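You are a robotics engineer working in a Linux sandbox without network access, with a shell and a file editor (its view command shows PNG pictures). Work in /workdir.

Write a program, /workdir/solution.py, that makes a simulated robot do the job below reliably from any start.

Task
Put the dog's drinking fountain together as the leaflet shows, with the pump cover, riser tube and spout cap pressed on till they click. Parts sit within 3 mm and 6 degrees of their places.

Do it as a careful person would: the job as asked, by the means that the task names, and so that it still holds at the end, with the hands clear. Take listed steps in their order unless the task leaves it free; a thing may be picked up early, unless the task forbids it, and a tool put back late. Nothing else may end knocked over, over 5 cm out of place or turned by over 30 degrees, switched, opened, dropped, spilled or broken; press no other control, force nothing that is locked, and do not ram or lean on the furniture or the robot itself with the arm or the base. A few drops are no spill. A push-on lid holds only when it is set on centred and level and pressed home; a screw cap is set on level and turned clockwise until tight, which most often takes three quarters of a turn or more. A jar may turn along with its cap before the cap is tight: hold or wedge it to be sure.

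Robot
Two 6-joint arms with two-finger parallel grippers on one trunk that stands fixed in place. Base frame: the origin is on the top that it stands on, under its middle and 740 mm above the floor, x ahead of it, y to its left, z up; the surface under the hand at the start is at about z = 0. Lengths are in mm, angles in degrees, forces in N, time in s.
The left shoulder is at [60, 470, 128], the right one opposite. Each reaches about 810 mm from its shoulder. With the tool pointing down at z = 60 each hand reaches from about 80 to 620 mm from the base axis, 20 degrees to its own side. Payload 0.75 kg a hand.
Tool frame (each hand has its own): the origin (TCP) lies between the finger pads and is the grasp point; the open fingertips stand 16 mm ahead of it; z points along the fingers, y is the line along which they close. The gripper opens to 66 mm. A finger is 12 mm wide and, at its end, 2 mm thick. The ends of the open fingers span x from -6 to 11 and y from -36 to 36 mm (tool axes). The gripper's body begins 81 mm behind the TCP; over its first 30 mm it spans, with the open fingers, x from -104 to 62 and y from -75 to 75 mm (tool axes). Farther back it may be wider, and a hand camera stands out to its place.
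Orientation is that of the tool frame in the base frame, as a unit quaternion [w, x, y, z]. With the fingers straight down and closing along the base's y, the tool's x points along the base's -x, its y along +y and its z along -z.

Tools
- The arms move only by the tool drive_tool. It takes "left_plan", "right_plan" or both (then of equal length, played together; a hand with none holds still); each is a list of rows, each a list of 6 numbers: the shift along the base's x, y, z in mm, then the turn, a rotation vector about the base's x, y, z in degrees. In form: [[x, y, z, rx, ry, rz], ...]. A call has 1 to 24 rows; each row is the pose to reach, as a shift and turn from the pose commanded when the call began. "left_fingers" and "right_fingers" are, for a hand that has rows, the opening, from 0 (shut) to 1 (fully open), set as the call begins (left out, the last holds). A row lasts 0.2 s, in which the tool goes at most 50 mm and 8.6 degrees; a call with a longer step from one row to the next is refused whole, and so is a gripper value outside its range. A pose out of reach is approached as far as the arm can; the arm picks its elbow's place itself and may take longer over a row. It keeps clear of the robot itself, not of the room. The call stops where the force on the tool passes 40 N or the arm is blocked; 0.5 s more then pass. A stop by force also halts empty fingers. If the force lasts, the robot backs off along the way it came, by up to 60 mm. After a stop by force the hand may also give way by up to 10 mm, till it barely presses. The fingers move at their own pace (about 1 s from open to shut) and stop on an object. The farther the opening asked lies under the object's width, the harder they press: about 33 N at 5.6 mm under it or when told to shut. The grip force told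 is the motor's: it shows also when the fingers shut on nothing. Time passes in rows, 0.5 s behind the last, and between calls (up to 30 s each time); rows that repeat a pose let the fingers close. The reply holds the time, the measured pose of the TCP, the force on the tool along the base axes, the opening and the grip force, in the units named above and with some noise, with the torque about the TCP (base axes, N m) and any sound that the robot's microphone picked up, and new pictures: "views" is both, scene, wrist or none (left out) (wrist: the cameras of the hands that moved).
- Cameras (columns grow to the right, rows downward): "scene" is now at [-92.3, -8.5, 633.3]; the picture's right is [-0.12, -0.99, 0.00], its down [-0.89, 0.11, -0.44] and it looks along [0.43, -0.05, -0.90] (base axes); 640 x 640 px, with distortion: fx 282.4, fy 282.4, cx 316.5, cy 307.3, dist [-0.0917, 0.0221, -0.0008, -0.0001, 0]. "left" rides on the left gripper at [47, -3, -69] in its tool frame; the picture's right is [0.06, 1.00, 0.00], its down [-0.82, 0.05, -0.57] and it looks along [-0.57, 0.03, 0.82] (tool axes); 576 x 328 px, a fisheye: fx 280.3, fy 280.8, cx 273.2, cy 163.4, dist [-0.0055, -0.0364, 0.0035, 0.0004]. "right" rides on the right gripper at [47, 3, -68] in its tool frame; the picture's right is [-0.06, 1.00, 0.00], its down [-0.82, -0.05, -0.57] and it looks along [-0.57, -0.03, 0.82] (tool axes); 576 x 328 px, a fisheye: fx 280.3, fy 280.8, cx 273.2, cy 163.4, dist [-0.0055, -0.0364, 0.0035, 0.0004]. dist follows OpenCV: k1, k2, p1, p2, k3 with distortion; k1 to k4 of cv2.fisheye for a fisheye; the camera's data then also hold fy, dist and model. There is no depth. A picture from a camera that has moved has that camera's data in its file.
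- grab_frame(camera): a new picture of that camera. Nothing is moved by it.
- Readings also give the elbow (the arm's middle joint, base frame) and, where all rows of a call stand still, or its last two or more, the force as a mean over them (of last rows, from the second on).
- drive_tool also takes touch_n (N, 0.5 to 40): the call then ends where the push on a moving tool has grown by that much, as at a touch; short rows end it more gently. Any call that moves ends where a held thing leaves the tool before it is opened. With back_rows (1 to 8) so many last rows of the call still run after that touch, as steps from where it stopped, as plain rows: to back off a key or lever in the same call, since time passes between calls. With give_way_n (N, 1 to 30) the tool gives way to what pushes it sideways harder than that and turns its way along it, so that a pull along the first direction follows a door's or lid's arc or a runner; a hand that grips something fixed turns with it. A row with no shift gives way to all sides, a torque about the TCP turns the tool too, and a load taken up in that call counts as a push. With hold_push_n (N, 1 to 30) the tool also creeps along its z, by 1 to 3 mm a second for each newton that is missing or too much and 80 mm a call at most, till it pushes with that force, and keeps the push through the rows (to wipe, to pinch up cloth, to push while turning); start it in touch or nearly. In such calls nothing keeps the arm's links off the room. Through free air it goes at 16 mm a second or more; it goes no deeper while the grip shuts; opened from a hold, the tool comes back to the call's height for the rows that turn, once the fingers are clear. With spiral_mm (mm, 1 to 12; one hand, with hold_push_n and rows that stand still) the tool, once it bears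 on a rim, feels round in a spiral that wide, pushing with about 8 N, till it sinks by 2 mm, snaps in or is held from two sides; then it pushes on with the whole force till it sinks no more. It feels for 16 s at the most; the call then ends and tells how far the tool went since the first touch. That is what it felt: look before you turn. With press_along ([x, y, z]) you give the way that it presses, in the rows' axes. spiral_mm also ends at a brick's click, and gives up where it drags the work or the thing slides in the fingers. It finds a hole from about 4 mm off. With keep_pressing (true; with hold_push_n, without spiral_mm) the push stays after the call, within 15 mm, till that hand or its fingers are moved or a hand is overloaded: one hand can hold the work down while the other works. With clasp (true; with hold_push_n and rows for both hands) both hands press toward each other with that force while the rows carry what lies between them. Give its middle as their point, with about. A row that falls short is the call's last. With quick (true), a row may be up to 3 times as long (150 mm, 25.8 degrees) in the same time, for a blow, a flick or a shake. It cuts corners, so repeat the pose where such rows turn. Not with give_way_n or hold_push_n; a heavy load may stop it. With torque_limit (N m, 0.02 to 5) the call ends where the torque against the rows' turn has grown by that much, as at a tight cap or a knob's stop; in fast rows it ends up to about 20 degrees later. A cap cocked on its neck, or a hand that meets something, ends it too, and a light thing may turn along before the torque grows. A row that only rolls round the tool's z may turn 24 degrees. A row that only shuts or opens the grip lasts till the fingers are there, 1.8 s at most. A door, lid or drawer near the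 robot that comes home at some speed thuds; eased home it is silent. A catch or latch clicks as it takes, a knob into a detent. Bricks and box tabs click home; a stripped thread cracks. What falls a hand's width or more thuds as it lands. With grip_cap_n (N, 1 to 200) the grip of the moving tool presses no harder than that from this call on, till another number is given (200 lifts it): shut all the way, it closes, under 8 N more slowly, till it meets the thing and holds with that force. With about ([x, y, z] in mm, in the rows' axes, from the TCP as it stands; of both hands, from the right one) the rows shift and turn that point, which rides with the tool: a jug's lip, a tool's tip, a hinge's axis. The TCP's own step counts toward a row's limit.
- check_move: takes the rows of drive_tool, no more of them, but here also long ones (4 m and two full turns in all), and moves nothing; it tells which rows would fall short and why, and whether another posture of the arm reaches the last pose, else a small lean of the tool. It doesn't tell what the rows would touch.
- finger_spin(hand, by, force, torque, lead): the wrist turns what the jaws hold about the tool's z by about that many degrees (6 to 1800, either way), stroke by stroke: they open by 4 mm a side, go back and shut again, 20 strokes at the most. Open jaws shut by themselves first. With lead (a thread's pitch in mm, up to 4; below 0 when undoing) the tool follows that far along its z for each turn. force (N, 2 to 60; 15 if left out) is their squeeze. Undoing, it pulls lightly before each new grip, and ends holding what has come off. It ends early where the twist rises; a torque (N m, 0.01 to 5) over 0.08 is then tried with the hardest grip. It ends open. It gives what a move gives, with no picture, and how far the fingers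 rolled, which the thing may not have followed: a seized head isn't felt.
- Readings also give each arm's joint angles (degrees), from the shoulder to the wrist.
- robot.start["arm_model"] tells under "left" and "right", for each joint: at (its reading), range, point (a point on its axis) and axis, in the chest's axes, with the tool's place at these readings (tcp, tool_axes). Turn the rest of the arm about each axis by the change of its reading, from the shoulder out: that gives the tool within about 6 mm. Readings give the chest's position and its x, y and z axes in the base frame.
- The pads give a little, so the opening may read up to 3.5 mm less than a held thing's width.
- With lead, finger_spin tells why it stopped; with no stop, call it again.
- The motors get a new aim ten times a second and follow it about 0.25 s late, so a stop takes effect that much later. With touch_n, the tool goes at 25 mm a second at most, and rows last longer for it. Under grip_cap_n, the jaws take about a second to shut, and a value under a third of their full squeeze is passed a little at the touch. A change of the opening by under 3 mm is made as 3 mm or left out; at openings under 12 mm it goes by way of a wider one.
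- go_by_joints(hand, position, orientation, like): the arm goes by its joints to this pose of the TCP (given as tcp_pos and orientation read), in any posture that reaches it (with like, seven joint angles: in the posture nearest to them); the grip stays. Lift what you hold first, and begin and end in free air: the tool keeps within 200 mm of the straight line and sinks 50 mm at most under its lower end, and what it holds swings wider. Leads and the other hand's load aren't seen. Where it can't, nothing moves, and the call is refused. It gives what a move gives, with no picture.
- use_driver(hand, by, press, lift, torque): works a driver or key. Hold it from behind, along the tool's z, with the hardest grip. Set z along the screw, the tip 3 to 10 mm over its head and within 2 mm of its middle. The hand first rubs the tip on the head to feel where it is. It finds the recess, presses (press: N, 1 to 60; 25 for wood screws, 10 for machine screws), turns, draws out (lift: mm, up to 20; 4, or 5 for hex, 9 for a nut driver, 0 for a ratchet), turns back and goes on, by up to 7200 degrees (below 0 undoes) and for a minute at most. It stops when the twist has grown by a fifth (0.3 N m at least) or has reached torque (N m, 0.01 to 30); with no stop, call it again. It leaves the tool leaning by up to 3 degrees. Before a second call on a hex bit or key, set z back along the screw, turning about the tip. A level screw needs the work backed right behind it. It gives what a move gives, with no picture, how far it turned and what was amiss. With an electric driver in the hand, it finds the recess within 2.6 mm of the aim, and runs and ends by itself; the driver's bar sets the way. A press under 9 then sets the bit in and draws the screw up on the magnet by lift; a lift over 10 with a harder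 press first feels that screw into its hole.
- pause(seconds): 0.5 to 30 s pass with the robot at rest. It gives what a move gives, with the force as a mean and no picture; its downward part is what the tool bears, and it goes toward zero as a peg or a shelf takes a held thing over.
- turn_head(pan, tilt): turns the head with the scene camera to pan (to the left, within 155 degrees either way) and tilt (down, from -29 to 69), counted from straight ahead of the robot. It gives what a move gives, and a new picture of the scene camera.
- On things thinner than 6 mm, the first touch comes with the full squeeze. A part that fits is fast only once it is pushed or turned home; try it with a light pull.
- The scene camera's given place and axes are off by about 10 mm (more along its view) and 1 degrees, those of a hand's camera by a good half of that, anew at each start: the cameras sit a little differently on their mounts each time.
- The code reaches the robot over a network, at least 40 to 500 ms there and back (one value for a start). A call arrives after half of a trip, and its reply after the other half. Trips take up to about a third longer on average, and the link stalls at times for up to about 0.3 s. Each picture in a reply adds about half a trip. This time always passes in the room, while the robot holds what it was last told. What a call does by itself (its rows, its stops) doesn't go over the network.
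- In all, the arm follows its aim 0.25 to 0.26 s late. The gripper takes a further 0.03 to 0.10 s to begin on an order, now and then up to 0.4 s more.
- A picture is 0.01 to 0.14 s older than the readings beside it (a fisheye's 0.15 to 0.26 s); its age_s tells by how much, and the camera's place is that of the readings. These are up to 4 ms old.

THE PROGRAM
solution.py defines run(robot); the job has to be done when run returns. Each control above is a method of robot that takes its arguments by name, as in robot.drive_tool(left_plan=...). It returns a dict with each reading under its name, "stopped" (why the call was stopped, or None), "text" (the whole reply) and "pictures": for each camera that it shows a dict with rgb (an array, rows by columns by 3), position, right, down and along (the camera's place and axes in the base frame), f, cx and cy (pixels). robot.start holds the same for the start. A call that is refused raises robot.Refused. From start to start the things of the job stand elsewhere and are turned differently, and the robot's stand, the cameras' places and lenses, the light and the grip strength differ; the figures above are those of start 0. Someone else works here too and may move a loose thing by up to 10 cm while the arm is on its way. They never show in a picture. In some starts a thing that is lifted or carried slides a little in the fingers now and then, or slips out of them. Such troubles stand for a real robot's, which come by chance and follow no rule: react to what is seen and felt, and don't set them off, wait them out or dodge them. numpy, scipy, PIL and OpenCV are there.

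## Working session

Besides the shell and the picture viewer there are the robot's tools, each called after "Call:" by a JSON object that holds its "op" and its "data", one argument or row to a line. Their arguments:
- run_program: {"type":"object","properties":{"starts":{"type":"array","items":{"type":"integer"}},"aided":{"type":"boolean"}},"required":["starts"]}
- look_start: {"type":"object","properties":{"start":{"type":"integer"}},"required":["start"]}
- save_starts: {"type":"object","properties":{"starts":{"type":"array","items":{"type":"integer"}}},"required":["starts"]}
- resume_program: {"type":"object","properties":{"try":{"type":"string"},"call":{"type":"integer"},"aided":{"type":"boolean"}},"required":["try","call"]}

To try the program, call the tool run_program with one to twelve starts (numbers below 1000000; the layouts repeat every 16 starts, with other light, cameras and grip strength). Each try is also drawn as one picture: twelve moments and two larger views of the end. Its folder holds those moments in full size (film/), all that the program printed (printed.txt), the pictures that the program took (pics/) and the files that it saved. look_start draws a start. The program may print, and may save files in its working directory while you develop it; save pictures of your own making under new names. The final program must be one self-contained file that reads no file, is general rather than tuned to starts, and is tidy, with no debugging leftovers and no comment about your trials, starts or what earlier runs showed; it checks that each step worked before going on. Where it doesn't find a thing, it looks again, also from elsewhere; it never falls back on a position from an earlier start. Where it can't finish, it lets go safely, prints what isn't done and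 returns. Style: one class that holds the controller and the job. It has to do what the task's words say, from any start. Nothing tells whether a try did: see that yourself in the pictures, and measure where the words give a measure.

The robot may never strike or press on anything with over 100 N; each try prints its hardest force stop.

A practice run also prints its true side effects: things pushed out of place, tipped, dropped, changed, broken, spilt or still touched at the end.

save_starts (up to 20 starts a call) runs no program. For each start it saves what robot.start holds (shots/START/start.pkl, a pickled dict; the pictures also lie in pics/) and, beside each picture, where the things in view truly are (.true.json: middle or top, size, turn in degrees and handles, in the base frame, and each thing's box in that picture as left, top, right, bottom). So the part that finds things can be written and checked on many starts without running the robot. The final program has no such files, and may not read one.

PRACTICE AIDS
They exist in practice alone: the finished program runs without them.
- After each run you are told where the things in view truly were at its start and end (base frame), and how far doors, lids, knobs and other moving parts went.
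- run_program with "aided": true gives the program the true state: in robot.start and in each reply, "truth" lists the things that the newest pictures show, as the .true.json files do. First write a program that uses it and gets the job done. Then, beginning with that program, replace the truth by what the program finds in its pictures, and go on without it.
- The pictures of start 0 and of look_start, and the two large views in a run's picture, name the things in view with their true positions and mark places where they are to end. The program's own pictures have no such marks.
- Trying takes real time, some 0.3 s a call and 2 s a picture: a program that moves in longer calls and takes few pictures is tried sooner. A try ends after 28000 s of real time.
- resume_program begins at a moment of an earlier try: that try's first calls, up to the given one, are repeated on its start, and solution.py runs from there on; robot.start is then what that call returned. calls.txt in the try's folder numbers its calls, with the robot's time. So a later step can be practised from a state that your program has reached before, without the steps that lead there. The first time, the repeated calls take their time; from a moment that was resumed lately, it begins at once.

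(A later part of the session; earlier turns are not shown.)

```bash
cd /workdir; cat src/e_motion.py
```

```text
    # ---- moving

    def joints_to(self, hand, pose):
        """The joint readings at which the fingers truly have this pose."""
        joints = wanted = joints_for(hand, pose)
        for _ in range(5):
            joints = joints + wanted - joints_for(hand, true_tool_pose(hand, joints, self.errors[hand]))
        return joints

    def drive(self, hand, commands, **options):
        """Command joint angles, row by row.  Tell whether all rows were played."""
        path = [self.command[hand]]
        for joints in commands:
            start, end = tool_pose(hand, path[-1]), tool_pose(hand, joints)
            length = max(np.linalg.norm(end[0] - start[0]) / 44,
                         np.linalg.norm(turn_between(start[1], end[1])) / 7.2)
            path += list(np.linspace(path[-1], joints, int(length) + 2)[1:])
        for first in range(1, len(path), 18):
            start = tool_pose(hand, self.command[hand])
            positions, rotations = tool_pose(hand, np.array(path[first:first + 18]))
            rows = np.c_[positions - start[0], turn_between(start[1], rotations)]
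            reply = self.take(self.robot.drive_tool(**{hand + "_plan": rows.tolist()}, **options))
            stopped = reply["stopped"] or any("out of reach" in key for key in reply)
            self.command[hand] = self.joints(hand) if stopped else path[first:first + 18][-1]
            if self.load[hand] and self.opening(hand) < self.load[hand].part.width - 9:
                self.lose(hand)
            if stopped:
                return False
        return True

    def lose(self, hand):
        """Note where the held part has left the fingers."""
        name, self.lost_at = self.load[hand].part.name, self.load_pose(hand)[0]
        self.load[hand] = None
        raise Mishap(f"the {name} slipped out of the fingers")

    def load_pose(self, hand):
        return compose(self.tool(hand), self.load[hand].pose)

    def lead(self, hand):
        """How far each joint's command is ahead of it, as far as friction can explain that."""
        return np.clip(self.command[hand] - self.joints(hand), -PLAY, PLAY)

    def follow(self, hand, path):
        """Go along joint readings in free air, each command ahead by what friction takes."""
        before, lead, commands = self.joints(hand), self.lead(hand), []
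        for joints in path:
            way = np.sign(joints - before) * (np.abs(joints - before) > 0.08 * PLAY + 0.02)
            lead = np.where(way != 0, way * np.maximum(way * lead, 0.6 * PLAY), lead)
            commands.append(joints + lead)
            before = joints
        done = self.drive(hand, commands + commands[-1:])
        self.command[hand] = self.joints(hand) + self.lead(hand)
        return done

    def shares(self, start, end, pace):
        """How far along a move each row lies, eased at both ends."""
        length = max(np.linalg.norm(end[0] - start[0]) / pace,
                     np.linalg.norm(turn_between(start[1], end[1])) * 6 / pace)
        even = np.linspace(0, 1, int(1.3 * length) + 2)[1:]
        return 0.4 * even + 0.6 * (1 - np.cos(np.pi * even)) / 2

    def line(self, hand, pose, pace=30.0):
        """Move the fingers straight to a pose, by at most pace a row."""
        start = self.tool(hand)
        shares = self.shares(start, pose, pace)[:, None]
        poses = (start[0] + shares * (pose[0] - start[0]),
                 turn(shares * turn_between(start[1], pose[1])) @ start[1])
        return self.follow(hand, self.joints_to(hand, poses))

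    def swing(self, hand, pose):
        """Move to a pose with all joints turning evenly."""
        start, end = self.joints(hand), self.joints_to(hand, pose)
        pace = 40.0 if self.load[hand] is None else 28.0
        count = int(1.3 * max(np.abs(end - start).max() * 6,
                              np.linalg.norm(pose[0] - self.tool(hand)[0]) * 1.1) / pace) + 2
        even = np.linspace(0, 1, count)[1:, None]
        return self.follow(hand, start + (0.4 * even + 0.3 * (1 - np.cos(np.pi * even))) * (end - start))

    def miss(self, hand, pose, point):
        """How far a point that rides with the tool lies from where a pose puts it."""
        return compose(self.tool(hand), upright(point))[0] - compose(pose, upright(point))[0]

    def slopes(self, hand, point):
        """How a point that rides with the tool shifts, and the tool turns, with each joint (6 x 6)."""
        nudged = self.joints(hand) + 0.01 * np.vstack([np.zeros(6), np.eye(6)])
        places, rotations = compose(true_tool_pose(hand, nudged, self.errors[hand]), upright(point))
        return 100 * np.c_[places[1:] - places[0], turn_between(rotations[0], rotations[1:])].T

    def steer(self, hand, point, shift, turning=(0, 0, 0)):
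        """The change of command for a small shift; while the shoulder sticks, the others stand in."""
        slopes, others = self.slopes(hand, point), [0, 2, 3, 4, 5]
        change = np.linalg.solve(slopes, np.r_[shift, turning])
        if abs(self.lead(hand)[1] + change[1]) < 0.9 * PLAY[1]:
            slopes[3:] *= 0.5
            change[others] += np.linalg.lstsq(slopes[:, others], slopes[:, 1] * change[1], rcond=None)[0]
        return change

    def nudge(self, hand, pose, point, drop, slack=0.0):
        """Take one step down, steering back what a point is off sideways by more than slack."""
        miss = self.miss(hand, pose, point)
        shift = np.r_[-unit(miss[:2]) * np.clip(0.8 * (aside(miss) - slack), 0, 3), -drop]
        turning = 0.25 * turn_between(self.tool(hand)[1], pose[1])
        done = self.drive(hand, [self.command[hand] + self.steer(hand, point, shift, turning)])
        self.note("step", hand, self.miss(hand, pose, point), self.push(hand), drop)
        return done

    def descend(self, hand, pose, point, height, slack=0.0):
        """Creep down until a point that rides with the tool is this high above a pose.

        Every step goes down, so that friction keeps each joint on one side of its play.
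        Tell whether it got there.
        """
        lowest, stalled = np.inf, 0.0
        while (above := self.miss(hand, pose, point)[2]) > height + 0.8:
            if above < lowest - 1:
                lowest, stalled = above, 0.0
            drop = np.clip(0.65 * (above - height), 1.5, 5.0)
            if self.push(hand) > 15 or stalled > (4 if self.push(hand) > 7.5 else 14):
                return False
            if not self.nudge(hand, pose, point, drop, slack):
                return False
            stalled += drop
        return True

    def wiggle(self, hand, point):
        """Circle a little, keeping the push, so that a part slides off a chamfer."""
        circle = spin(2, np.arange(0, 450, 45))[:, :, 0] * 2.5
        self.drive(hand, [self.command[hand] + self.steer(hand, point, shift) for shift in circle]
                   + [self.command[hand]])

    def press(self, hand, point, clicks):
        """Push a point that rides with the tool straight down, ever harder, until so many have clicked."""
        joints, start, slopes = self.joints(hand), self.tool(hand), self.slopes(hand, point)
        force, back = 8.0, np.zeros(6)
        while self.clicks < clicks and force < 45:
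            done = self.drive(hand, [joints - force * np.degrees(slopes[2]) / 1000 / STIFFNESS + back] * 2)
            miss = self.miss(hand, start, point)
            self.note("press", force, miss, turn_between(start[1], self.tool(hand)[1]))
            if not done or miss[2] < -4.5:
                break
            back -= np.linalg.solve(slopes, np.r_[1.5 * miss[:2], np.zeros(4)])
            force += 4 if self.push(hand) < 28 else 2
        self.relax(hand)

    def relax(self, hand):
        """Stop pushing on whatever the hand has met."""
        self.drive(hand, [self.joints(hand)] * 2)

    def set_fingers(self, hand, opening):
        opening = min(opening, 66.0)
        rows = 2 + int(min(abs(opening - self.opening(hand)), 60) / 20)
        self.drive(hand, [self.command[hand]] * rows, **{hand + "_fingers": opening / 66})

    def look(self, hand):
        self.drive(hand, [self.command[hand]], views="wrist")
        return self.shot(hand, self.reply)

    def overview(self, pan=0.0, tilt=57.0):
        return self.shot("scene", self.take(self.robot.turn_head(pan=pan, tilt=tilt)))

    # ---- planning

    def clearance(self, hand, joints, opening, load=None, over=None):
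        """The least gap between arm and surroundings at each of these joint readings (n, 6).

        Things that stand under the place `over` are left out, except for the basin's wall.
        """
        position, rotation = true_tool_pose(hand, joints, self.errors[hand])
        body = body_points()
        points = np.vstack([body, finger_points(opening)])
        if load is not None:
            rim = spin(2, np.arange(0, 360, 20))[:, :, 0] * load.part.radius
            rim = np.vstack([rim, rim / 2, rim + (0 if load.part.wide else load.part.height) * UP])
            points = np.vstack([points, rim @ load.pose[1].T + load.pose[0]])
        points = position[:, None] + points @ rotation.swapaxes(1, 2)
        wrist = position - HAND * rotation[..., 2]
        elbow = SHOULDER[hand] + UPPER_ARM * (
            spin(2, joints[:, 0]) @ spin(1, joints[:, 1] + ELBOW_KINK - 90))[..., 0]
        forearm = wrist[:, None] + (elbow - wrist)[:, None] * np.linspace(0.15, 1, 6)[:, None]
        bulk = np.r_[np.zeros(points.shape[1]), np.full(6, 42.0)]
        points = np.concatenate([points, forearm], 1)
        rings = [(x, y, -1e3, radius + 5, top) for x, y, radius, top in COLUMNS]
        for thing in self.things:
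            x, y, radius, top = extent(thing)
            if thing.part is BASIN:
                rings += [(x, y, 99, radius, top), (x, y, 88, radius, 75)]
            elif over is None or np.hypot(x - over[0], y - over[1]) > radius:
                rings.append((x, y, -1e3, radius, top))
        gap = np.full(points.shape[:2], np.inf) if self.leaflet is None else self.leaflet_distance(points) - 8
        gap[:, :len(body)] = np.minimum(gap, points[..., 2])[:, :len(body)]
        for x, y, inner, outer, top in rings:
            radius = np.hypot(points[..., 0] - x, points[..., 1] - y)
            beside, above = np.maximum(radius - outer, inner - radius), points[..., 2] - top
            gap = np.minimum(gap, np.where((beside > 0) & (above > 0), np.hypot(beside, above),
                                           np.maximum(beside, above)))
        return (gap - bulk).min(1)

    def route(self, hand, goal):
        """The safest low way from above the hand to above a goal: its least gap and its corners."""
        start, load = self.tool(hand), self.load[hand]

        def judge(corners):
            joints = np.array([self.joints_to(hand, pose) for pose in corners])
            path = np.linspace(joints[:-1], joints[1:], 28, axis=1)
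            gaps = self.clearance(hand, path.reshape(-1, 6), self.opening(hand), load).reshape(-1, 28)
            risk = (np.maximum(SAFE_GAP + 4 - gaps, 0) ** 2).mean(1)
            length = np.abs(np.diff(joints, axis=0)).max(1)
            return SimpleNamespace(corners=corners, gap=gaps.min(), risk=risk @ (length + 5) / 60)

        lowest = BASIN.height + 20 + (16 if load is None else max(load.pose[0][2], 16))
        best = None
        for height in np.arange(lowest, 300, 18):
            way = judge([self.highest(hand, pose, height) for pose in (start, goal)])
            best = way if best is None or way.risk < 0.9 * best.risk else best
            if best.risk < 1:
                return best
        first, last = [self.highest(hand, pose, 230) for pose in (start, goal)]
        ends = [self.joints_to(hand, pose) for pose in (first, last)]
        between = ends[0] + self.random.random((80, 1)) * (ends[1] - ends[0])
        positions, rotations = true_tool_pose(hand, between, self.errors[hand])
        positions[:, :2] += self.random.normal(0, 100, (80, 2))
        positions[:, 2] = self.random.uniform(140, 290, 80)
        rotations = spin(2, self.random.normal(0, 25, 80)) @ rotations
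        usable = within_range(self.joints_to(hand, (positions, rotations)))
        for via in zip(positions[usable], rotations[usable]):
            way = judge([first, via, last])
            best = way if way.risk < 0.7 * best.risk - 3 else best
        return best

    def highest(self, hand, pose, height):
        """The pose raised to this height, or as far towards it as the arm reaches."""
        lifts = np.linspace(0, max(height - pose[0][2], 0), 24)
        poses = pose[0] + np.outer(lifts, UP), np.tile(pose[1], (24, 1, 1))
        reached = np.logical_and.accumulate(within_range(self.joints_to(hand, poses)))
        return raised(pose, lifts[max(reached.sum() - 1, 0)])

    def go_over(self, hand, pose):
        """Go up, across and down to a pose."""
        now = self.tool(hand)
        if aside(pose[0] - now[0]) < 12 and np.linalg.norm(turn_between(pose[1], now[1])) < 12:
            done = self.line(hand, raised(now, pose[0][2] + 8 - now[0][2]), 15) and self.line(hand, pose, 10)
        else:
            way = self.route(hand, pose)
            self.note("route", way)
            if way.gap < -3:
                raise Mishap(f"the {hand} hand has no clear way")
            done = way.corners[0][0][2] < now[0][2] + 3 or self.line(hand, way.corners[0])
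            for corner in way.corners[1:]:
                done = done and self.swing(hand, corner)
            done = done and self.line(hand, pose)
        if not done:
            raise Mishap(f"the {hand} hand was stopped on its way")

    def park(self, *hands):
        for hand in hands:
            if not self.parked[hand]:
                self.go_over(hand, station(hand, *PARKING))
                self.parked[hand] = True

    def travel(self, hand, pose):
        """Take a hand to a pose, with the other one out of its way."""
        self.park(HANDS[hand == "left"])
        self.parked[hand] = False
        self.go_over(hand, pose)

    def awkwardness(self, hand, pose, yaws, tilts, gap):
        """The cost of tool poses: little room, a twisted wrist, or a way that was blocked before."""
        twist = (yaws - heading_of(pose[0].mean(0) - SHOULDER[hand]) + 180) % 360 - 180
        cost = np.maximum(SAFE_GAP - gap, 0) ** 2 / 25 + (twist / 70) ** 2 + np.abs(tilts) / 12
        for position, rotation in self.blocked:
            angle = np.linalg.norm(turn_between(rotation, pose[1]), axis=1)
            cost += 10 * np.exp(-(angle / 30) ** 2) * (np.linalg.norm(pose[0] - position, axis=1) < 50)
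        return np.where(gap > 0, cost, np.inf)

    def viewpoints(self, hand, place, distance):
        """Tool poses from which a hand's camera sees a place, each with its cost and line of sight."""
        yaws, tilts = [grid.ravel() for grid in np.meshgrid(np.arange(0.0, 360, 15), (-15.0, 0, 15, 30))]
        rotations = facing(yaws, tilts)
        eyes = place - distance * rotations @ SIGHT
        pose = eyes - rotations @ self.mount[hand][0], rotations
        joints, basin = self.joints_to(hand, pose), self.find_all(BASIN)[0].position
        gap = self.clearance(hand, joints, 66.0) - 12
        gap[~within_range(joints) | hidden(BASIN.profile, eyes - basin, place - basin)] = 0
        cost = self.awkwardness(hand, pose, yaws, tilts, gap) + self.random.random(len(gap))
        return [SimpleNamespace(hand=hand, cost=cost[i], pose=(pose[0][i], rotations[i]),
                                line=place - eyes[i]) for i in np.flatnonzero(np.isfinite(cost))]

    def look_at(self, place, distance, hands=HANDS, count=1):
        """Take pictures of a place with one hand's camera, each from another side."""
        views, shots = [view for hand in hands for view in self.viewpoints(hand, place, distance)], []
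        while views and len(shots) < count:
            best = min(views, key=lambda view: view.cost)
            views = [view for view in views
                     if view.hand == best.hand and angle_between(view.line, best.line) > 22]
            if self.opening(best.hand) < 60:
                self.set_fingers(best.hand, 66)
            self.travel(best.hand, best.pose)
            shots.append(self.look(best.hand))
        return shots

    def stances(self, part, pose, turning, lift, most_tilt=90):
        """The best way to hold a part with this pose, for each hand and angle to the part's axis."""
        pitch, found = 5 * round(lean(pose) / 5), {}
        if 25 < pitch < 155:
            yaws, pitches = heading_of(pose[1][:, 2]) + np.array([0, 180]), np.array([pitch, -pitch])
        else:
            yaws, pitches = np.arange(0.0, 360, 5), 180 * round(pitch / 180)
        tilts = TILTS[np.abs(TILTS) <= most_tilt]
        yaws, pitches, tilts = [grid.ravel() for grid in np.broadcast_arrays(yaws, pitches, tilts[:, None])]
        tool = grip_pose(part, pose, yaws, tilts, turning)
        for hand in HANDS:
            joints, gap = self.joints_to(hand, tool), np.zeros(len(yaws))
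            usable = within_range(joints) & within_range(self.joints_to(hand, raised(tool, lift)))
            if usable.any():
                gap[usable] = self.clearance(hand, joints[usable], min(part.width + 24, 66),
                                             over=pose[0] + part.waist * pose[1][:, 2])
            cost = self.awkwardness(hand, tool, yaws, tilts, gap)
            for i in np.argsort(cost)[:np.isfinite(cost).sum()]:
                found.setdefault((hand, (pitches[i] + tilts[i]) % 360),
                                 SimpleNamespace(cost=cost[i], yaw=yaws[i], tilt=tilts[i], pose=pose,
                                                 hand=hand, turning=turning))
        return found

    def free_spots(self, part, origin):
        """Places on the table to put a part down at, well apart and the handiest first."""
        places = TABLE[::4, ::4].reshape(-1, 2)
        room = np.hypot(part.radius, part.height / 2)
        places = places[self.standing_room(places, room + 14) & (np.abs(places[:, 1]) < 480)]
        roomy = sum(self.standing_room(places, room + margin) for margin in (25, 40, 55, 70))
        places = np.insert(places, 2, 0, axis=1)
        far = np.array([np.linalg.norm(places - SHOULDER[hand], axis=1) for hand in HANDS])
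        nearest = np.argmin([np.linalg.norm(origin - SHOULDER[hand]) for hand in HANDS])
        rank = (np.maximum(far[[nearest, 1]] - 470, 0).sum(0) / 15 - 1.5 * roomy
                + np.maximum(260 - far.min(0), 0) / 15 + aside(places - origin) / 150)
        spots = []
        while len(spots) < 8 and np.isfinite(rank).any():
            spots.append(places[rank.argmin()])
            rank[aside(places - spots[-1]) < 45] = np.inf
        return spots

    def seat_stances(self, step):
        return self.stances(step.part, upright(self.seat_of(step)), False, entry_height(step), step.tilt)

    def relay(self, step, picks, origin, turning):
        """The best carry to a spot on the table, counting what is then left to do from there."""
        part, ends, plans = step.part, self.seat_stances(step), []
        for spot in self.free_spots(part, origin):
            stand = self.stances(part, upright(spot), turning, lift_off(part))
            onward = min(carry(stand, ends).cost, 60)
            plans.append(carry(picks, stand, onward))
            if turning:
                for heading in range(0, 360, 30):
                    lying = self.stances(part, resting(part, spot, 90, heading), True, lift_off(part))
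                    plans.append(carry(picks, lying, onward + carry(lying, stand, 3 * RELAY_COST).cost))
                inverted = self.stances(part, resting(part, spot, 180, 0), True, lift_off(part))
                plans.append(carry(picks, inverted, onward + 100))
        return min(plans + [carry({}, {})], key=lambda plan: plan.cost)

    def plan(self, thing, step):
        """How to bring a thing on: to its seat, or first to a handier spot or pose on the table."""
        part, turning = thing.part, lean(pose_of(thing)) > 25
        picks = self.stances(part, pose_of(thing), turning, lift_off(part))
        best = carry({} if turning else picks, self.seat_stances(step))
        best.relay = False
        if best.cost > RELAY_COST:
            self.forget(thing)
            other = self.relay(step, picks, thing.position, turning)
            self.things.append(thing)
            if other.cost + RELAY_COST < best.cost:
                best, other.relay = other, True
        if not np.isfinite(best.cost):
            self.give_up_on(thing, "cannot be reached")
        return best
```

```bash
cd /workdir; cat src/f_job.py | head -420
```

```text
    # ---- looking for things

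    def survey(self):
        """Take pictures of the whole table with both hands and the head."""
        shots = []
        for hand in HANDS:
            for numbers in SURVEY + [PARKING]:
                if self.things:
                    self.travel(hand, station(hand, *numbers))
                else:
                    self.swing(hand, station(hand, *numbers))
                if numbers is not PARKING:
                    shots.append(self.look(hand))
            self.parked[hand] = True
        return shots + [self.overview()]

    def map_table(self):
        shots = [self.shot(hand, self.robot.start) for hand in HANDS]
        for _ in range(2):
            shots += self.survey()
            self.build_map(shots)
            if self.find_all(BASIN):
                return
        raise Mishap("the basin is nowhere to be seen")

    def look_from_above(self):
        self.park(*HANDS)
        return [self.overview(pan, 60.0) for pan in (25.0, -25.0)]

    def inspect(self, step, place, reach):
        """Look closely for a step's part near a place, resting in any way, or at its seat."""
        part, seat = step.part, self.seat_of(step)
        place = np.r_[place[:2], self.ground(place)]
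        shots = self.look_at(place + 15 * UP, 180 + part.radius * part.wide, count=2)
        if not shots:
            return None
        poses = self.likely_rests(shots, part, place, reach)
        poses = poses[:10] + [pose for pose in poses[10:] if lean(pose) % 180 < 1]
        if aside(seat - place) < reach:
            poses += [upright(seat + share * step.depth * UP) for share in (0, 0.5, 1)]
        thing = self.identify(shots, part, poses)
        self.note("inspect", part, place, thing)
        self.recent += shots
        return thing

    def search(self, step):
        """Look for a step's part in ever more places, beginning where it was lost."""
        basin, tried, self.recent = self.find_all(BASIN)[0].position, [], []
        if self.lost_at is not None:
            yield self.inspect(step, self.lost_at, 50)
            if aside(self.lost_at - basin) < BASIN.radius + 40:
                yield self.inspect(step, basin, 84)
        for look_round in (self.look_from_above, self.survey):
            self.recent += look_round()
            for place, _ in self.candidates(self.recent, step.part, 3):
                if all(aside(place - other) > 20 for other in tried):
                    tried.append(place)
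                    yield self.inspect(step, place, 50)
        yield self.inspect(step, basin, 84)

    def find(self, step):
        """The loose part for a step: the one that came on the map last, unless one is lost."""
        loose = [thing for thing in self.find_all(step.part) if not thing.seated]
        if loose and self.lost_at is None:
            return loose[-1]
        thing = next(filter(None, self.search(step)), None)
        if thing is None:
            raise Mishap(f"the {step.part.name} is nowhere to be seen")
        self.lost_at = None
        return thing

    def give_up_on(self, thing, trouble):
        """Take a thing off the map, to be looked for anew."""
        self.forget(thing)
        self.lost_at = thing.position
        raise Mishap(f"the {thing.part.name} {trouble}")

    def check_fountain(self, shot):
        """Refine the fountain's place by a picture; it must be there if the picture should show it."""
        found = [self.observe(shot, thing) for thing in self.wide_parts() if self.shows(shot, thing)]
        if found and not any(found):
            raise Mishap("the basin is not where it was")

    def trace_fountain(self):
        """Follow the fountain with the head, by its rim and its blue wall.  Tell whether it has moved."""
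        shot, basin, shifts = self.overview(), self.find_all(BASIN)[0], level_shifts(150, 2.5)
        eye = self.eye(shot)
        wall = spin(2, np.arange(0, 360, 10))[:, :, 0] * 102.5 + 52 * UP
        wall = basin.position + wall[~hidden(RIM.profile, wall, eye[0] - basin.position)]
        blue = sample(shot.colours["blue"], project(shot.lens, (wall + shifts[:, None] - eye[0]) @ eye[1]))
        merit = outline_merit(shot, RIM, relative(eye, pose_of(basin)), [], shifts @ eye[1], 2.5)
        merit *= 1 + blue.mean(1) / 255
        self.note("trace", shifts[merit.argmax()], merit.max(), merit[aside(shifts) < 10].max())
        if merit.max() < 1.1 * merit[aside(shifts) < 10].max():
            return False
        self.move(basin, basin.position + shifts[merit.argmax()])
        return True

    def view_fountain(self, hands):
        """Measure the fountain from above with one of these hands."""
        for shot in self.look_at(self.find_all(BASIN)[0].position + 90 * UP, 220, hands):
            top = self.wide_parts()[-1]
            found = [seen for reach in (5.0, 12.0, 20.0) if (seen := self.sight(shot, top, reach, 1.0))]
            best = max(found, key=lambda seen: seen.fit.support, default=None)
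            if best and aside(best.level[0] - top.position) > 4:
                self.move(top, best.level[0])
            self.check_fountain(shot)
            return shot
        return None

    def seat_of(self, step):
        if step.part is FILTER:
            return (self.find_all(TRAY)[0].position + self.pocket) * [1, 1, 0] + step.seat * UP
        return self.find_all(BASIN)[0].position + step.seat * UP

    # ---- handling a part

    def measure_load(self, hand, shot):
        """Measure how the held part sits in the fingers: as it was gripped, unless it has slid."""
        load, mount = self.load[hand], self.mount[hand]
        screens, axes = self.screens(shot, load), np.eye(5)
        axes[:3, :3] = mount[1]
        firm, loose = [axes.T @ np.diag(np.array(spread) ** -2.0) @ axes
                       for spread in ([0.6, 0.3, 1.0, 0.5, 0.7], [2.5, 0.5, 5.0, 1.0, 5.0])]
        for reach in (4.0, 12.0):
            fit = fit_outline(shot, load.part, relative(mount, load.pose), screens, reach, loose, reach > 5)
            if fit and fit.support > 0.45 - 0.12 * load.part.rough:
                break
        else:
            self.note("load unseen", fit and (fit.support, fit.colour))
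            if load.part.squeeze and not (fit and fit.colour > 0.3):
                self.lose(hand)
            return
        gripped = relative(mount, load.gripped)
        miss, weight = pose_change(gripped, fit.pose) + fit.offset, fit.root.T @ fit.root
        for trust in (firm, loose):
            change = np.linalg.solve(weight + trust, weight @ miss)
            if change @ trust @ miss < 20:
                break
        load.pose = compose(mount, changed(gripped, change))
        self.note("load", fit, change @ trust @ miss, trust is loose, relative(load.gripped, load.pose))

    def confirm(self, hand, thing):
        """Look at a thing under the hand; take it off the map if it isn't there any more."""
        shot = self.look(hand)
        if self.shows(shot, thing) and not self.observe(shot, thing):
            self.give_up_on(thing, "is not where it was")

    def pick(self, thing, stance):
        hand, part = stance.hand, thing.part

        def grip():
            yaw = stance.yaw
            if 25 < lean(stance.pose) < 155:
                yaw += heading_of(thing.rotation[:, 2]) - heading_of(stance.pose[1][:, 2])
            return grip_pose(part, pose_of(thing), yaw, stance.tilt, stance.turning)

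        self.set_fingers(hand, part.width + 24)
        self.travel(hand, raised(grip(), lift_off(part)))
        self.confirm(hand, thing)
        self.line(hand, raised(grip(), max(lift_off(part) - 18, 24)), 12)
        self.descend(hand, grip(), FINGERTIPS, 10, 0.5)
        self.confirm(hand, thing)
        self.descend(hand, grip(), FINGERTIPS, -1.0 if stance.turning else 0.5, 0.5)
        if self.miss(hand, grip(), FINGERTIPS)[2] > 4:
            self.blocked.append(self.tool(hand))
            raise Mishap(f"the hand does not get down to the {part.name}")
        self.set_fingers(hand, part.squeeze)
        self.forget(thing)
        position, rotation = relative(self.tool(hand), pose_of(thing))
        self.note("grip", position - relative(grip(), pose_of(thing))[0], self.opening(hand))
        if abs(self.opening(hand) - part.width + 1.5) > 5:
            self.set_fingers(hand, part.width + 24)
            self.give_up_on(thing, "is not between the fingers")
        pose = position * [1, 0, 1], spin(1, np.degrees(np.arctan2(rotation[0, 2], rotation[2, 2])))
        self.load[hand] = SimpleNamespace(part=part, pose=pose, gripped=pose)
        self.line(hand, raised(self.tool(hand), 25), 10)
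        self.measure_load(hand, self.look(hand))

    def holding_pose(self, stance, pose):
        """The tool pose that gives the held part this pose."""
        position, rotation = self.load[stance.hand].pose
        tool = facing(stance.yaw, stance.tilt)
        axis, wanted = tool @ rotation[:, 2], pose[1][:, 2]
        tool = turn(unit(np.cross(axis, wanted)) * angle_between(axis, wanted)) @ tool
        return pose[0] - tool @ position, tool

    def release(self, hand):
        """Stop pushing, open the fingers and lift the hand clear.  Tell where the part was let go."""
        self.relax(hand)
        part, place = self.load[hand].part, self.load_pose(hand)[0]
        self.load[hand] = None
        self.set_fingers(hand, part.width + 14)
        self.line(hand, raised(self.tool(hand), lift_off(part)), 15)
        return place

    def put_down(self, stance):
        """Set the held part on the table.  One that doesn't stand upright may roll: it is looked for anew."""
        hand, load = stance.hand, self.load[stance.hand]
        self.travel(hand, raised(self.holding_pose(stance, stance.pose), 25))
        self.measure_load(hand, self.look(hand))
        self.descend(hand, self.holding_pose(stance, stance.pose), load.pose[0], -1.0, 2.0)
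        place = self.release(hand)
        if lean(stance.pose) < 1:
            self.things.append(new_thing(load.part, upright(place * [1, 1, 0])))
            self.confirm(hand, self.things[-1])
        else:
            self.lost_at = place

    def slide_in(self, hand, step, pose):
        """Lower the held part into its place.  Tell how far above its seat it stays."""
        foot = self.load[hand].pose[0]
        self.line(hand, raised(pose, step.depth + 18), 10)
        self.note("begin", hand, step)
        self.descend(hand, pose, foot, step.depth + 3)
        for _ in range(4):
            miss = self.miss(hand, pose, foot)
            if aside(miss) < 0.6 or miss[2] < step.depth:
                break
            self.nudge(hand, pose, foot, 0.5)
        self.note("aimed", hand, step)
        self.descend(hand, pose, foot, step.stop, 0.3)
        for _ in range(2):
            if self.miss(hand, pose, foot)[2] > min(step.guided - 0.5, step.stop + 5.5) and self.push(hand) > 7:
                self.note("down", hand, step)
                self.wiggle(hand, foot)
                self.descend(hand, pose, foot, step.stop, 1.0)
        self.note("down", hand, step)
        return self.miss(hand, pose, foot)[2]

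    def insert(self, step, stance):
        """Bring the held part into its place and let go; one that clicks is pressed first."""
        hand, load = stance.hand, self.load[stance.hand]

        def hover(height):
            self.travel(hand, raised(self.holding_pose(stance, upright(self.seat_of(step))), height))
            shot = self.look(hand)
            self.measure_load(hand, shot)
            self.check_fountain(shot)
            shift, turned = relative(load.gripped, load.pose)
            if np.linalg.norm(shift + (turned[:, 2] - UP) * load.part.grip_height) > 7 or lean((0, turned)) > 10:
                raise Mishap(f"the {load.part.name} has slid in the fingers")

        if entry_height(step) > step.depth + 40:
            hover(entry_height(step) + 4)
        for offset in ((0, 0, 0), (-1.5, 0, 0), (1.5, 0, 0), (0, 1.5, 0), (0, -1.5, 0)):
            hover(step.depth + 30)
            place = self.seat_of(step) + spin(2, stance.yaw) @ offset
            if self.slide_in(hand, step, self.holding_pose(stance, upright(place))) < step.guided:
                break
        else:
            self.blocked.append(self.tool(hand))
            raise Mishap(f"the {load.part.name} does not go in")
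        if step.clicks:
            self.press(hand, load.pose[0], self.clicks_due(step))
        self.note("rests", hand, step)
        self.release(hand)

    def clicks_due(self, step):
        """How many push fits are home once this step is done."""
        return sum(other.clicks for other in STEPS[:self.done]) + step.clicks

    def touch_top(self, step, stance):
        """Push on the top of a part in its place with the fingertips.  Tell how high it stands."""
        hand, (opening, height) = stance.hand, step.pad
        rotation, tips = facing(stance.yaw, stance.tilt), FINGERTIPS + [0, 0, 3]
        height += 4.7 * abs(np.sin(np.radians(stance.tilt)))
        pose = self.seat_of(step) + height * UP - rotation @ tips, rotation
        self.travel(hand, raised(pose, max(step.depth - step.stop, 16) + 12))
        self.set_fingers(hand, opening)
        self.descend(hand, pose, tips, 0, 0.5)
        above = self.miss(hand, pose, tips)[2]
        self.note("tips", self.miss(hand, pose, tips), self.push(hand))
        if above < min(step.guided, 6) and step.clicks:
            self.press(hand, tips, self.clicks_due(step))
        self.line(hand, raised(pose, max(step.depth - step.stop, 16) + 12), 15)
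        self.set_fingers(hand, 66)
        return above

    def looks_seated(self, hand, step, thing):
        """Whether the hand's camera shows a thing near its seat at all, and whether exactly in it."""
        shot = self.look(hand)
        self.check_fountain(shot)
        thing.position, thing.rotation = upright(self.seat_of(step))
        seen = self.sight(shot, thing, 5.0, 2.0, least_colour=0)
        colour = colour_share(shot, step.part, relative(self.eye(shot), pose_of(thing)),
                              self.screens(shot, thing))
        self.note("placed", thing, seen, colour)
        exact = (seen and aside(seen.level[0] - thing.position) < 3 and lean(seen.pose) < 3
                 and abs(seen.pose[0][2] - thing.position[2]) < 2)
        return bool(seen) or colour > 0.4, bool(exact)

    def settle(self, step, stance, thing):
        """Push a thing that was let go at its seat home, if need be.  Tell whether it is home."""
        there, exact = self.looks_seated(stance.hand, step, thing)
        if not step.clicks:
            return exact or (self.touch_top(step, stance) < 3 and self.looks_seated(stance.hand, step, thing)[0])
        for _ in range(2):
            if there and self.clicks < self.clicks_due(step):
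                self.touch_top(step, stance)
        return self.clicks >= self.clicks_due(step)

    # ---- the job

    def fit_part(self, step):
        """Bring a step's part on by one carry.  Tell whether it is in its place now."""
        thing = self.find(step)
        if step.part is FILTER and not self.in_basin(thing.position):
            shot = self.view_fountain(HANDS)
            if shot is None or not self.find_pocket(shot):
                raise Mishap("no free pocket is to be seen in the tray")
        offset = np.linalg.norm(thing.position - self.seat_of(step))
        if offset < 4 and lean(pose_of(thing)) < 6 and not self.misplaced:
            stance = min(self.seat_stances(step).values(), key=lambda stance: stance.cost)
            self.travel(stance.hand, raised(grip_pose(step.part, stance.pose, stance.yaw, stance.tilt, False),
                                            lift_off(step.part)))
        else:
            plan = self.plan(thing, step)
            self.note("plan", step.part.name, plan)
            self.pick(thing, plan.pick)
            if plan.relay:
                self.put_down(plan.put)
                return False
            self.insert(step, stance := plan.put)
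            self.things.append(thing := new_thing(step.part, upright(self.seat_of(step))))
        self.misplaced = not self.settle(step, stance, thing)
        if self.misplaced:
            self.give_up_on(thing, "does not click" if step.clicks else "does not sit in its place")
        thing.seated, thing.expected = True, thing.position
        return True

    def empty_hands(self):
        """Put down on the table whatever is held."""
        for hand in HANDS:
            if load := self.load[hand]:
                self.measure_load(hand, self.look(hand))
                axis = load.pose[1][:, 2]
                angle = 5 * round(np.degrees(np.arctan2(-axis[0], -axis[2])) / 5) % 360
                held = {(hand, angle): SimpleNamespace(cost=0.0)}
                plan = self.relay(STEPS[self.done], held, self.tool(hand)[0], 30 < angle < 330)
                if not np.isfinite(plan.cost):
                    raise Mishap(f"there is no room to put the {load.part.name} down")
                self.put_down(plan.put)

    def recover(self):
        """After a mishap: back off, find the fountain again, and empty the hands."""
        for hand in HANDS:
            if not self.parked[hand]:
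                self.relax(hand)
                self.line(hand, self.highest(hand, self.tool(hand), 200), 20)
        self.park(*HANDS)
        moved = self.trace_fountain()
        self.empty_hands()
        for hands in [("left",), ("right",)] if moved else [HANDS]:
            self.view_fountain(hands)

    def do_step(self, step):
        troubled = False
        for _ in range(ATTEMPTS):
            try:
                if troubled:
                    self.recover()
                troubled = False
                if self.fit_part(step):
                    return
            except (Mishap, self.robot.Refused, np.linalg.LinAlgError) as mishap:
                print(f"Trouble with the {step.part.name}: {mishap}.")
                self.note("MISHAP", mishap)
                troubled = True
        raise Mishap(f"the {step.part.name} could not be fitted")

    def withdraw(self):
        """Let go of whatever is held, as low as can be, and take the hands away."""
        try:
            self.empty_hands()
        except (Mishap, self.robot.Refused):
            for hand in HANDS:
                if self.load[hand]:
                    self.descend(hand, raised(self.tool(hand), -self.tool(hand)[0][2]), FINGERTIPS, 0)
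                    self.release(hand)
        self.park(*HANDS)

    def run(self):
        try:
            if not self.things:
                self.map_table()
            for step in STEPS[self.done:]:
                self.note("state")
                self.do_step(step)
                self.done += 1
        except (Mishap, self.robot.Refused) as mishap:
            print(f"Giving up: {mishap}.")
        try:
            self.withdraw()
        except (Mishap, self.robot.Refused) as mishap:
            print(f"The hands are not clear: {mishap}.")
        left = [step.part.name for step in STEPS[self.done:]]
        print(f"Not fitted: {', '.join(left)}." if left else "The fountain is put together.")


def run(robot):
    FountainJob(robot).run()
```

```bash
cd /workdir; cat src/f_job.py | tail -n +421; cat src/z_dev.py
```

```text
# ======================================================================= development only
import pickle, traceback, time as _time, os as _os
np.set_printoptions(suppress=True, precision=1, linewidth=220)
_LOG = open("mylog.txt", "a")
_CALLS, _STEPS, _PAIRS, _RESUME = [], [], [], None
_PARTS = {p.name: p for p in (BASIN, PUMP, IMPELLER, COVER, FOAM, RISER, TRAY, FILTER, LID, CAP)}
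_TRUE = dict(zip(_PARTS, ('fountain basin', 'fountain pump', 'pump impeller', 'pump cover', 'foam sleeve', 'riser tube', 'filter tray', 'carbon filter', 'steel lid', 'spout cap')))
_NOW, _WALL = {}, []


class _P(pickle.Pickler):
    def persistent_id(s, o): return o.name if isinstance(o, SimpleNamespace) and hasattr(o, "profile") else None


class _U(pickle.Unpickler):
    def persistent_load(s, n): return _PARTS[n]


def _say(*a):
    print(f"[{len(_CALLS)}]", *[round(float(x), 2) if isinstance(x, (float, np.floating)) else x for x in a], file=_LOG, flush=True)


class _Recorder:
    def __init__(s, robot):
        s._r, s.start, s.Refused = robot, robot.start, robot.Refused

    def __getattr__(s, name):
        def call(**kw):
            t0 = _time.time(); r = getattr(s._r, name)(**kw); _WALL.append(_time.time() - t0)
            _CALLS.append((name, kw, r))
            odd = {k: str(v)[:110] for k, v in r.items() if not k.startswith(("left_", "right_", "chest", "head ", "left joints", "right joints", "stops so")) and k not in ("text", "time_s", "truth", "pictures") and v}
            if odd: _say("  !!", name, odd)
            for n in {t["name"] for t in r.get("truth") or []}:
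                _NOW[n] = [np.r_[t["centre"][:2], t["foot_top_z"][0], t["tilt"]] for t in r["truth"] if t["name"] == n]
            return r
        return call


def _truth(job, part, near):
    """Truth and estimate, both from the basin's axis."""
    if _TRUE[part.name] not in _NOW or "fountain basin" not in _NOW: return np.full(4, np.nan)
    mine = near - job.find_all(BASIN)[0].position
    return min((t - np.r_[_NOW["fountain basin"][0][:2], 0, 0] for t in _NOW[_TRUE[part.name]]), key=lambda t: np.linalg.norm(t[:3] - mine))


def _pose_text(job, part, pose):
    mid = pose[0] + pose[1][:, 2] * part.height / 2
    t = _truth(job, part, mid); b = job.find_all(BASIN)[0].position
    return (part.name, "mid", mid, "lean", lean(pose), "head", heading_of(pose[1][:, 2]), "true", t + np.r_[b, 0])


def _note(self, tag, *a):
    if tag == "state":
        n = len(_CALLS) + (_RESUME[1] if _RESUME else 0)
        _P(open(f"state_{n}.pkl", "wb")).dump({k: v for k, v in self.__dict__.items() if k not in ("robot", "recent")}); _say("state", n, STEPS[self.done].part.name if self.done < 10 else ""); return
    if tag == "step":
        _STEPS.append((len(_CALLS), *a)); load = self.load[a[0]]
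        if load:
            pose = self.load_pose(a[0]); mid = compose(pose, upright(UP * load.part.height / 2))[0]; mid[2] = pose[0][2]
            _PAIRS.append(_truth(self, load.part, mid)[:3] - (mid - self.find_all(BASIN)[0].position))
        return
    if tag == "begin": _PAIRS.clear(); return
    if tag in ("aimed", "down", "rests"):
        hand, step = a; seat = self.seat_of(step); p = self.load_pose(hand)[0]; t = _truth(self, step.part, p); t[:3] -= seat - self.find_all(BASIN)[0].position
        a = (p - seat, "true", t, "Fz", self.push(hand)) + (("true-est", np.mean(_PAIRS, 0)) if tag == "aimed" and _PAIRS else ())
    if tag == "placed":
        thing, seen, colour = a; t = _truth(self, thing.part, thing.position); t[:3] -= thing.position - self.find_all(BASIN)[0].position
        a = (thing.part.name, *((seen.pose[0] - thing.position, "lean", lean(seen.pose), "sup", seen.fit.support) if seen else ("UNSEEN",)), "col", colour, "true", t)
    if tag == "observe":
        thing, seen, shot = a
        _STEPS.append((len(_CALLS), "observe", thing.part.name, thing.seated, seen and (seen.fit.support, seen.fit.length, seen.pose[0] - thing.position, seen.fit.colour)))
        if seen and np.linalg.norm(seen.pose[0] - thing.position) < 3.5: return
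        a = (thing.part.name, *((seen.fit.support, seen.pose[0] - thing.position) if seen else ("UNSEEN",)))
    if tag == "load" and a[1] < 6 and not a[2]: return
    if tag == "load": a = ("sup", a[0].support, "chi", a[1], "SLID" if a[2] else "", a[3][0], np.degrees(a[3][1][:2, 2]))
    if tag == "plan":
        p = a[1]; a = (a[0], p.pick.hand, "tilts", p.pick.tilt, p.put.tilt, "yaws", round(p.pick.yaw), round(p.put.yaw), "cost", p.cost, f"relay {p.put.pose[0]} lean {lean(p.put.pose):.0f}" if p.relay else "")
    if tag == "route":
        if a[0].gap > 14 and len(a[0].corners) == 2: return
        a = ("gap", a[0].gap, "corners", len(a[0].corners), [c[0] for c in a[0].corners])
    if tag == "guess":
        _STEPS.append((len(_CALLS), "guess", a[0], a[1], [(s.fit.support, s.fit.colour, s.fit.length) for s in a[2]])); return
    if tag == "inspect":
        g = sorted([(round(s[2], 1), round(lean(s[3])), round(heading_of(s[3][1][:, 2]))) for s in _STEPS if s[0] == len(_CALLS) and s[1] == "guess"], reverse=True)[:5]
        a = (a[1], *(_pose_text(self, a[0], pose_of(a[2])) if a[2] else (a[0].name, "NONE", "true", _truth(self, a[0], a[1]) + np.r_[self.find_all(BASIN)[0].position, 0])), str(g).replace("np.float64", ""))
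    if tag == "press": a += tuple(self.readings[h + "_force"] for h in HANDS if not self.parked[h])
    _say(tag, *a)


FountainJob.note = _note


def _MAIN(job):
    job.run()


def run(robot):
    rec = _Recorder(robot); t0 = _time.process_time()
    if _RESUME:
        job = FountainJob.__new__(FountainJob); job.__dict__.update(_U(open(f"/workdir/runs/{_RESUME[0]}/state_{_RESUME[1]}.pkl", "rb")).load()); job.robot, job.recent = rec, []
    else:
        job = FountainJob(rec)
    try:
        _MAIN(job)
    except Exception:
        traceback.print_exc(file=_LOG); print(traceback.format_exc()[-300:])
    _say("cpu", _time.process_time() - t0, "time", job.readings["time_s"])
    pickle.dump((dict(robot.start), _CALLS), open("log.pkl", "wb")); pickle.dump(_STEPS, open("steps.pkl", "wb")); pickle.dump(_WALL, open("wall.pkl", "wb"))
```

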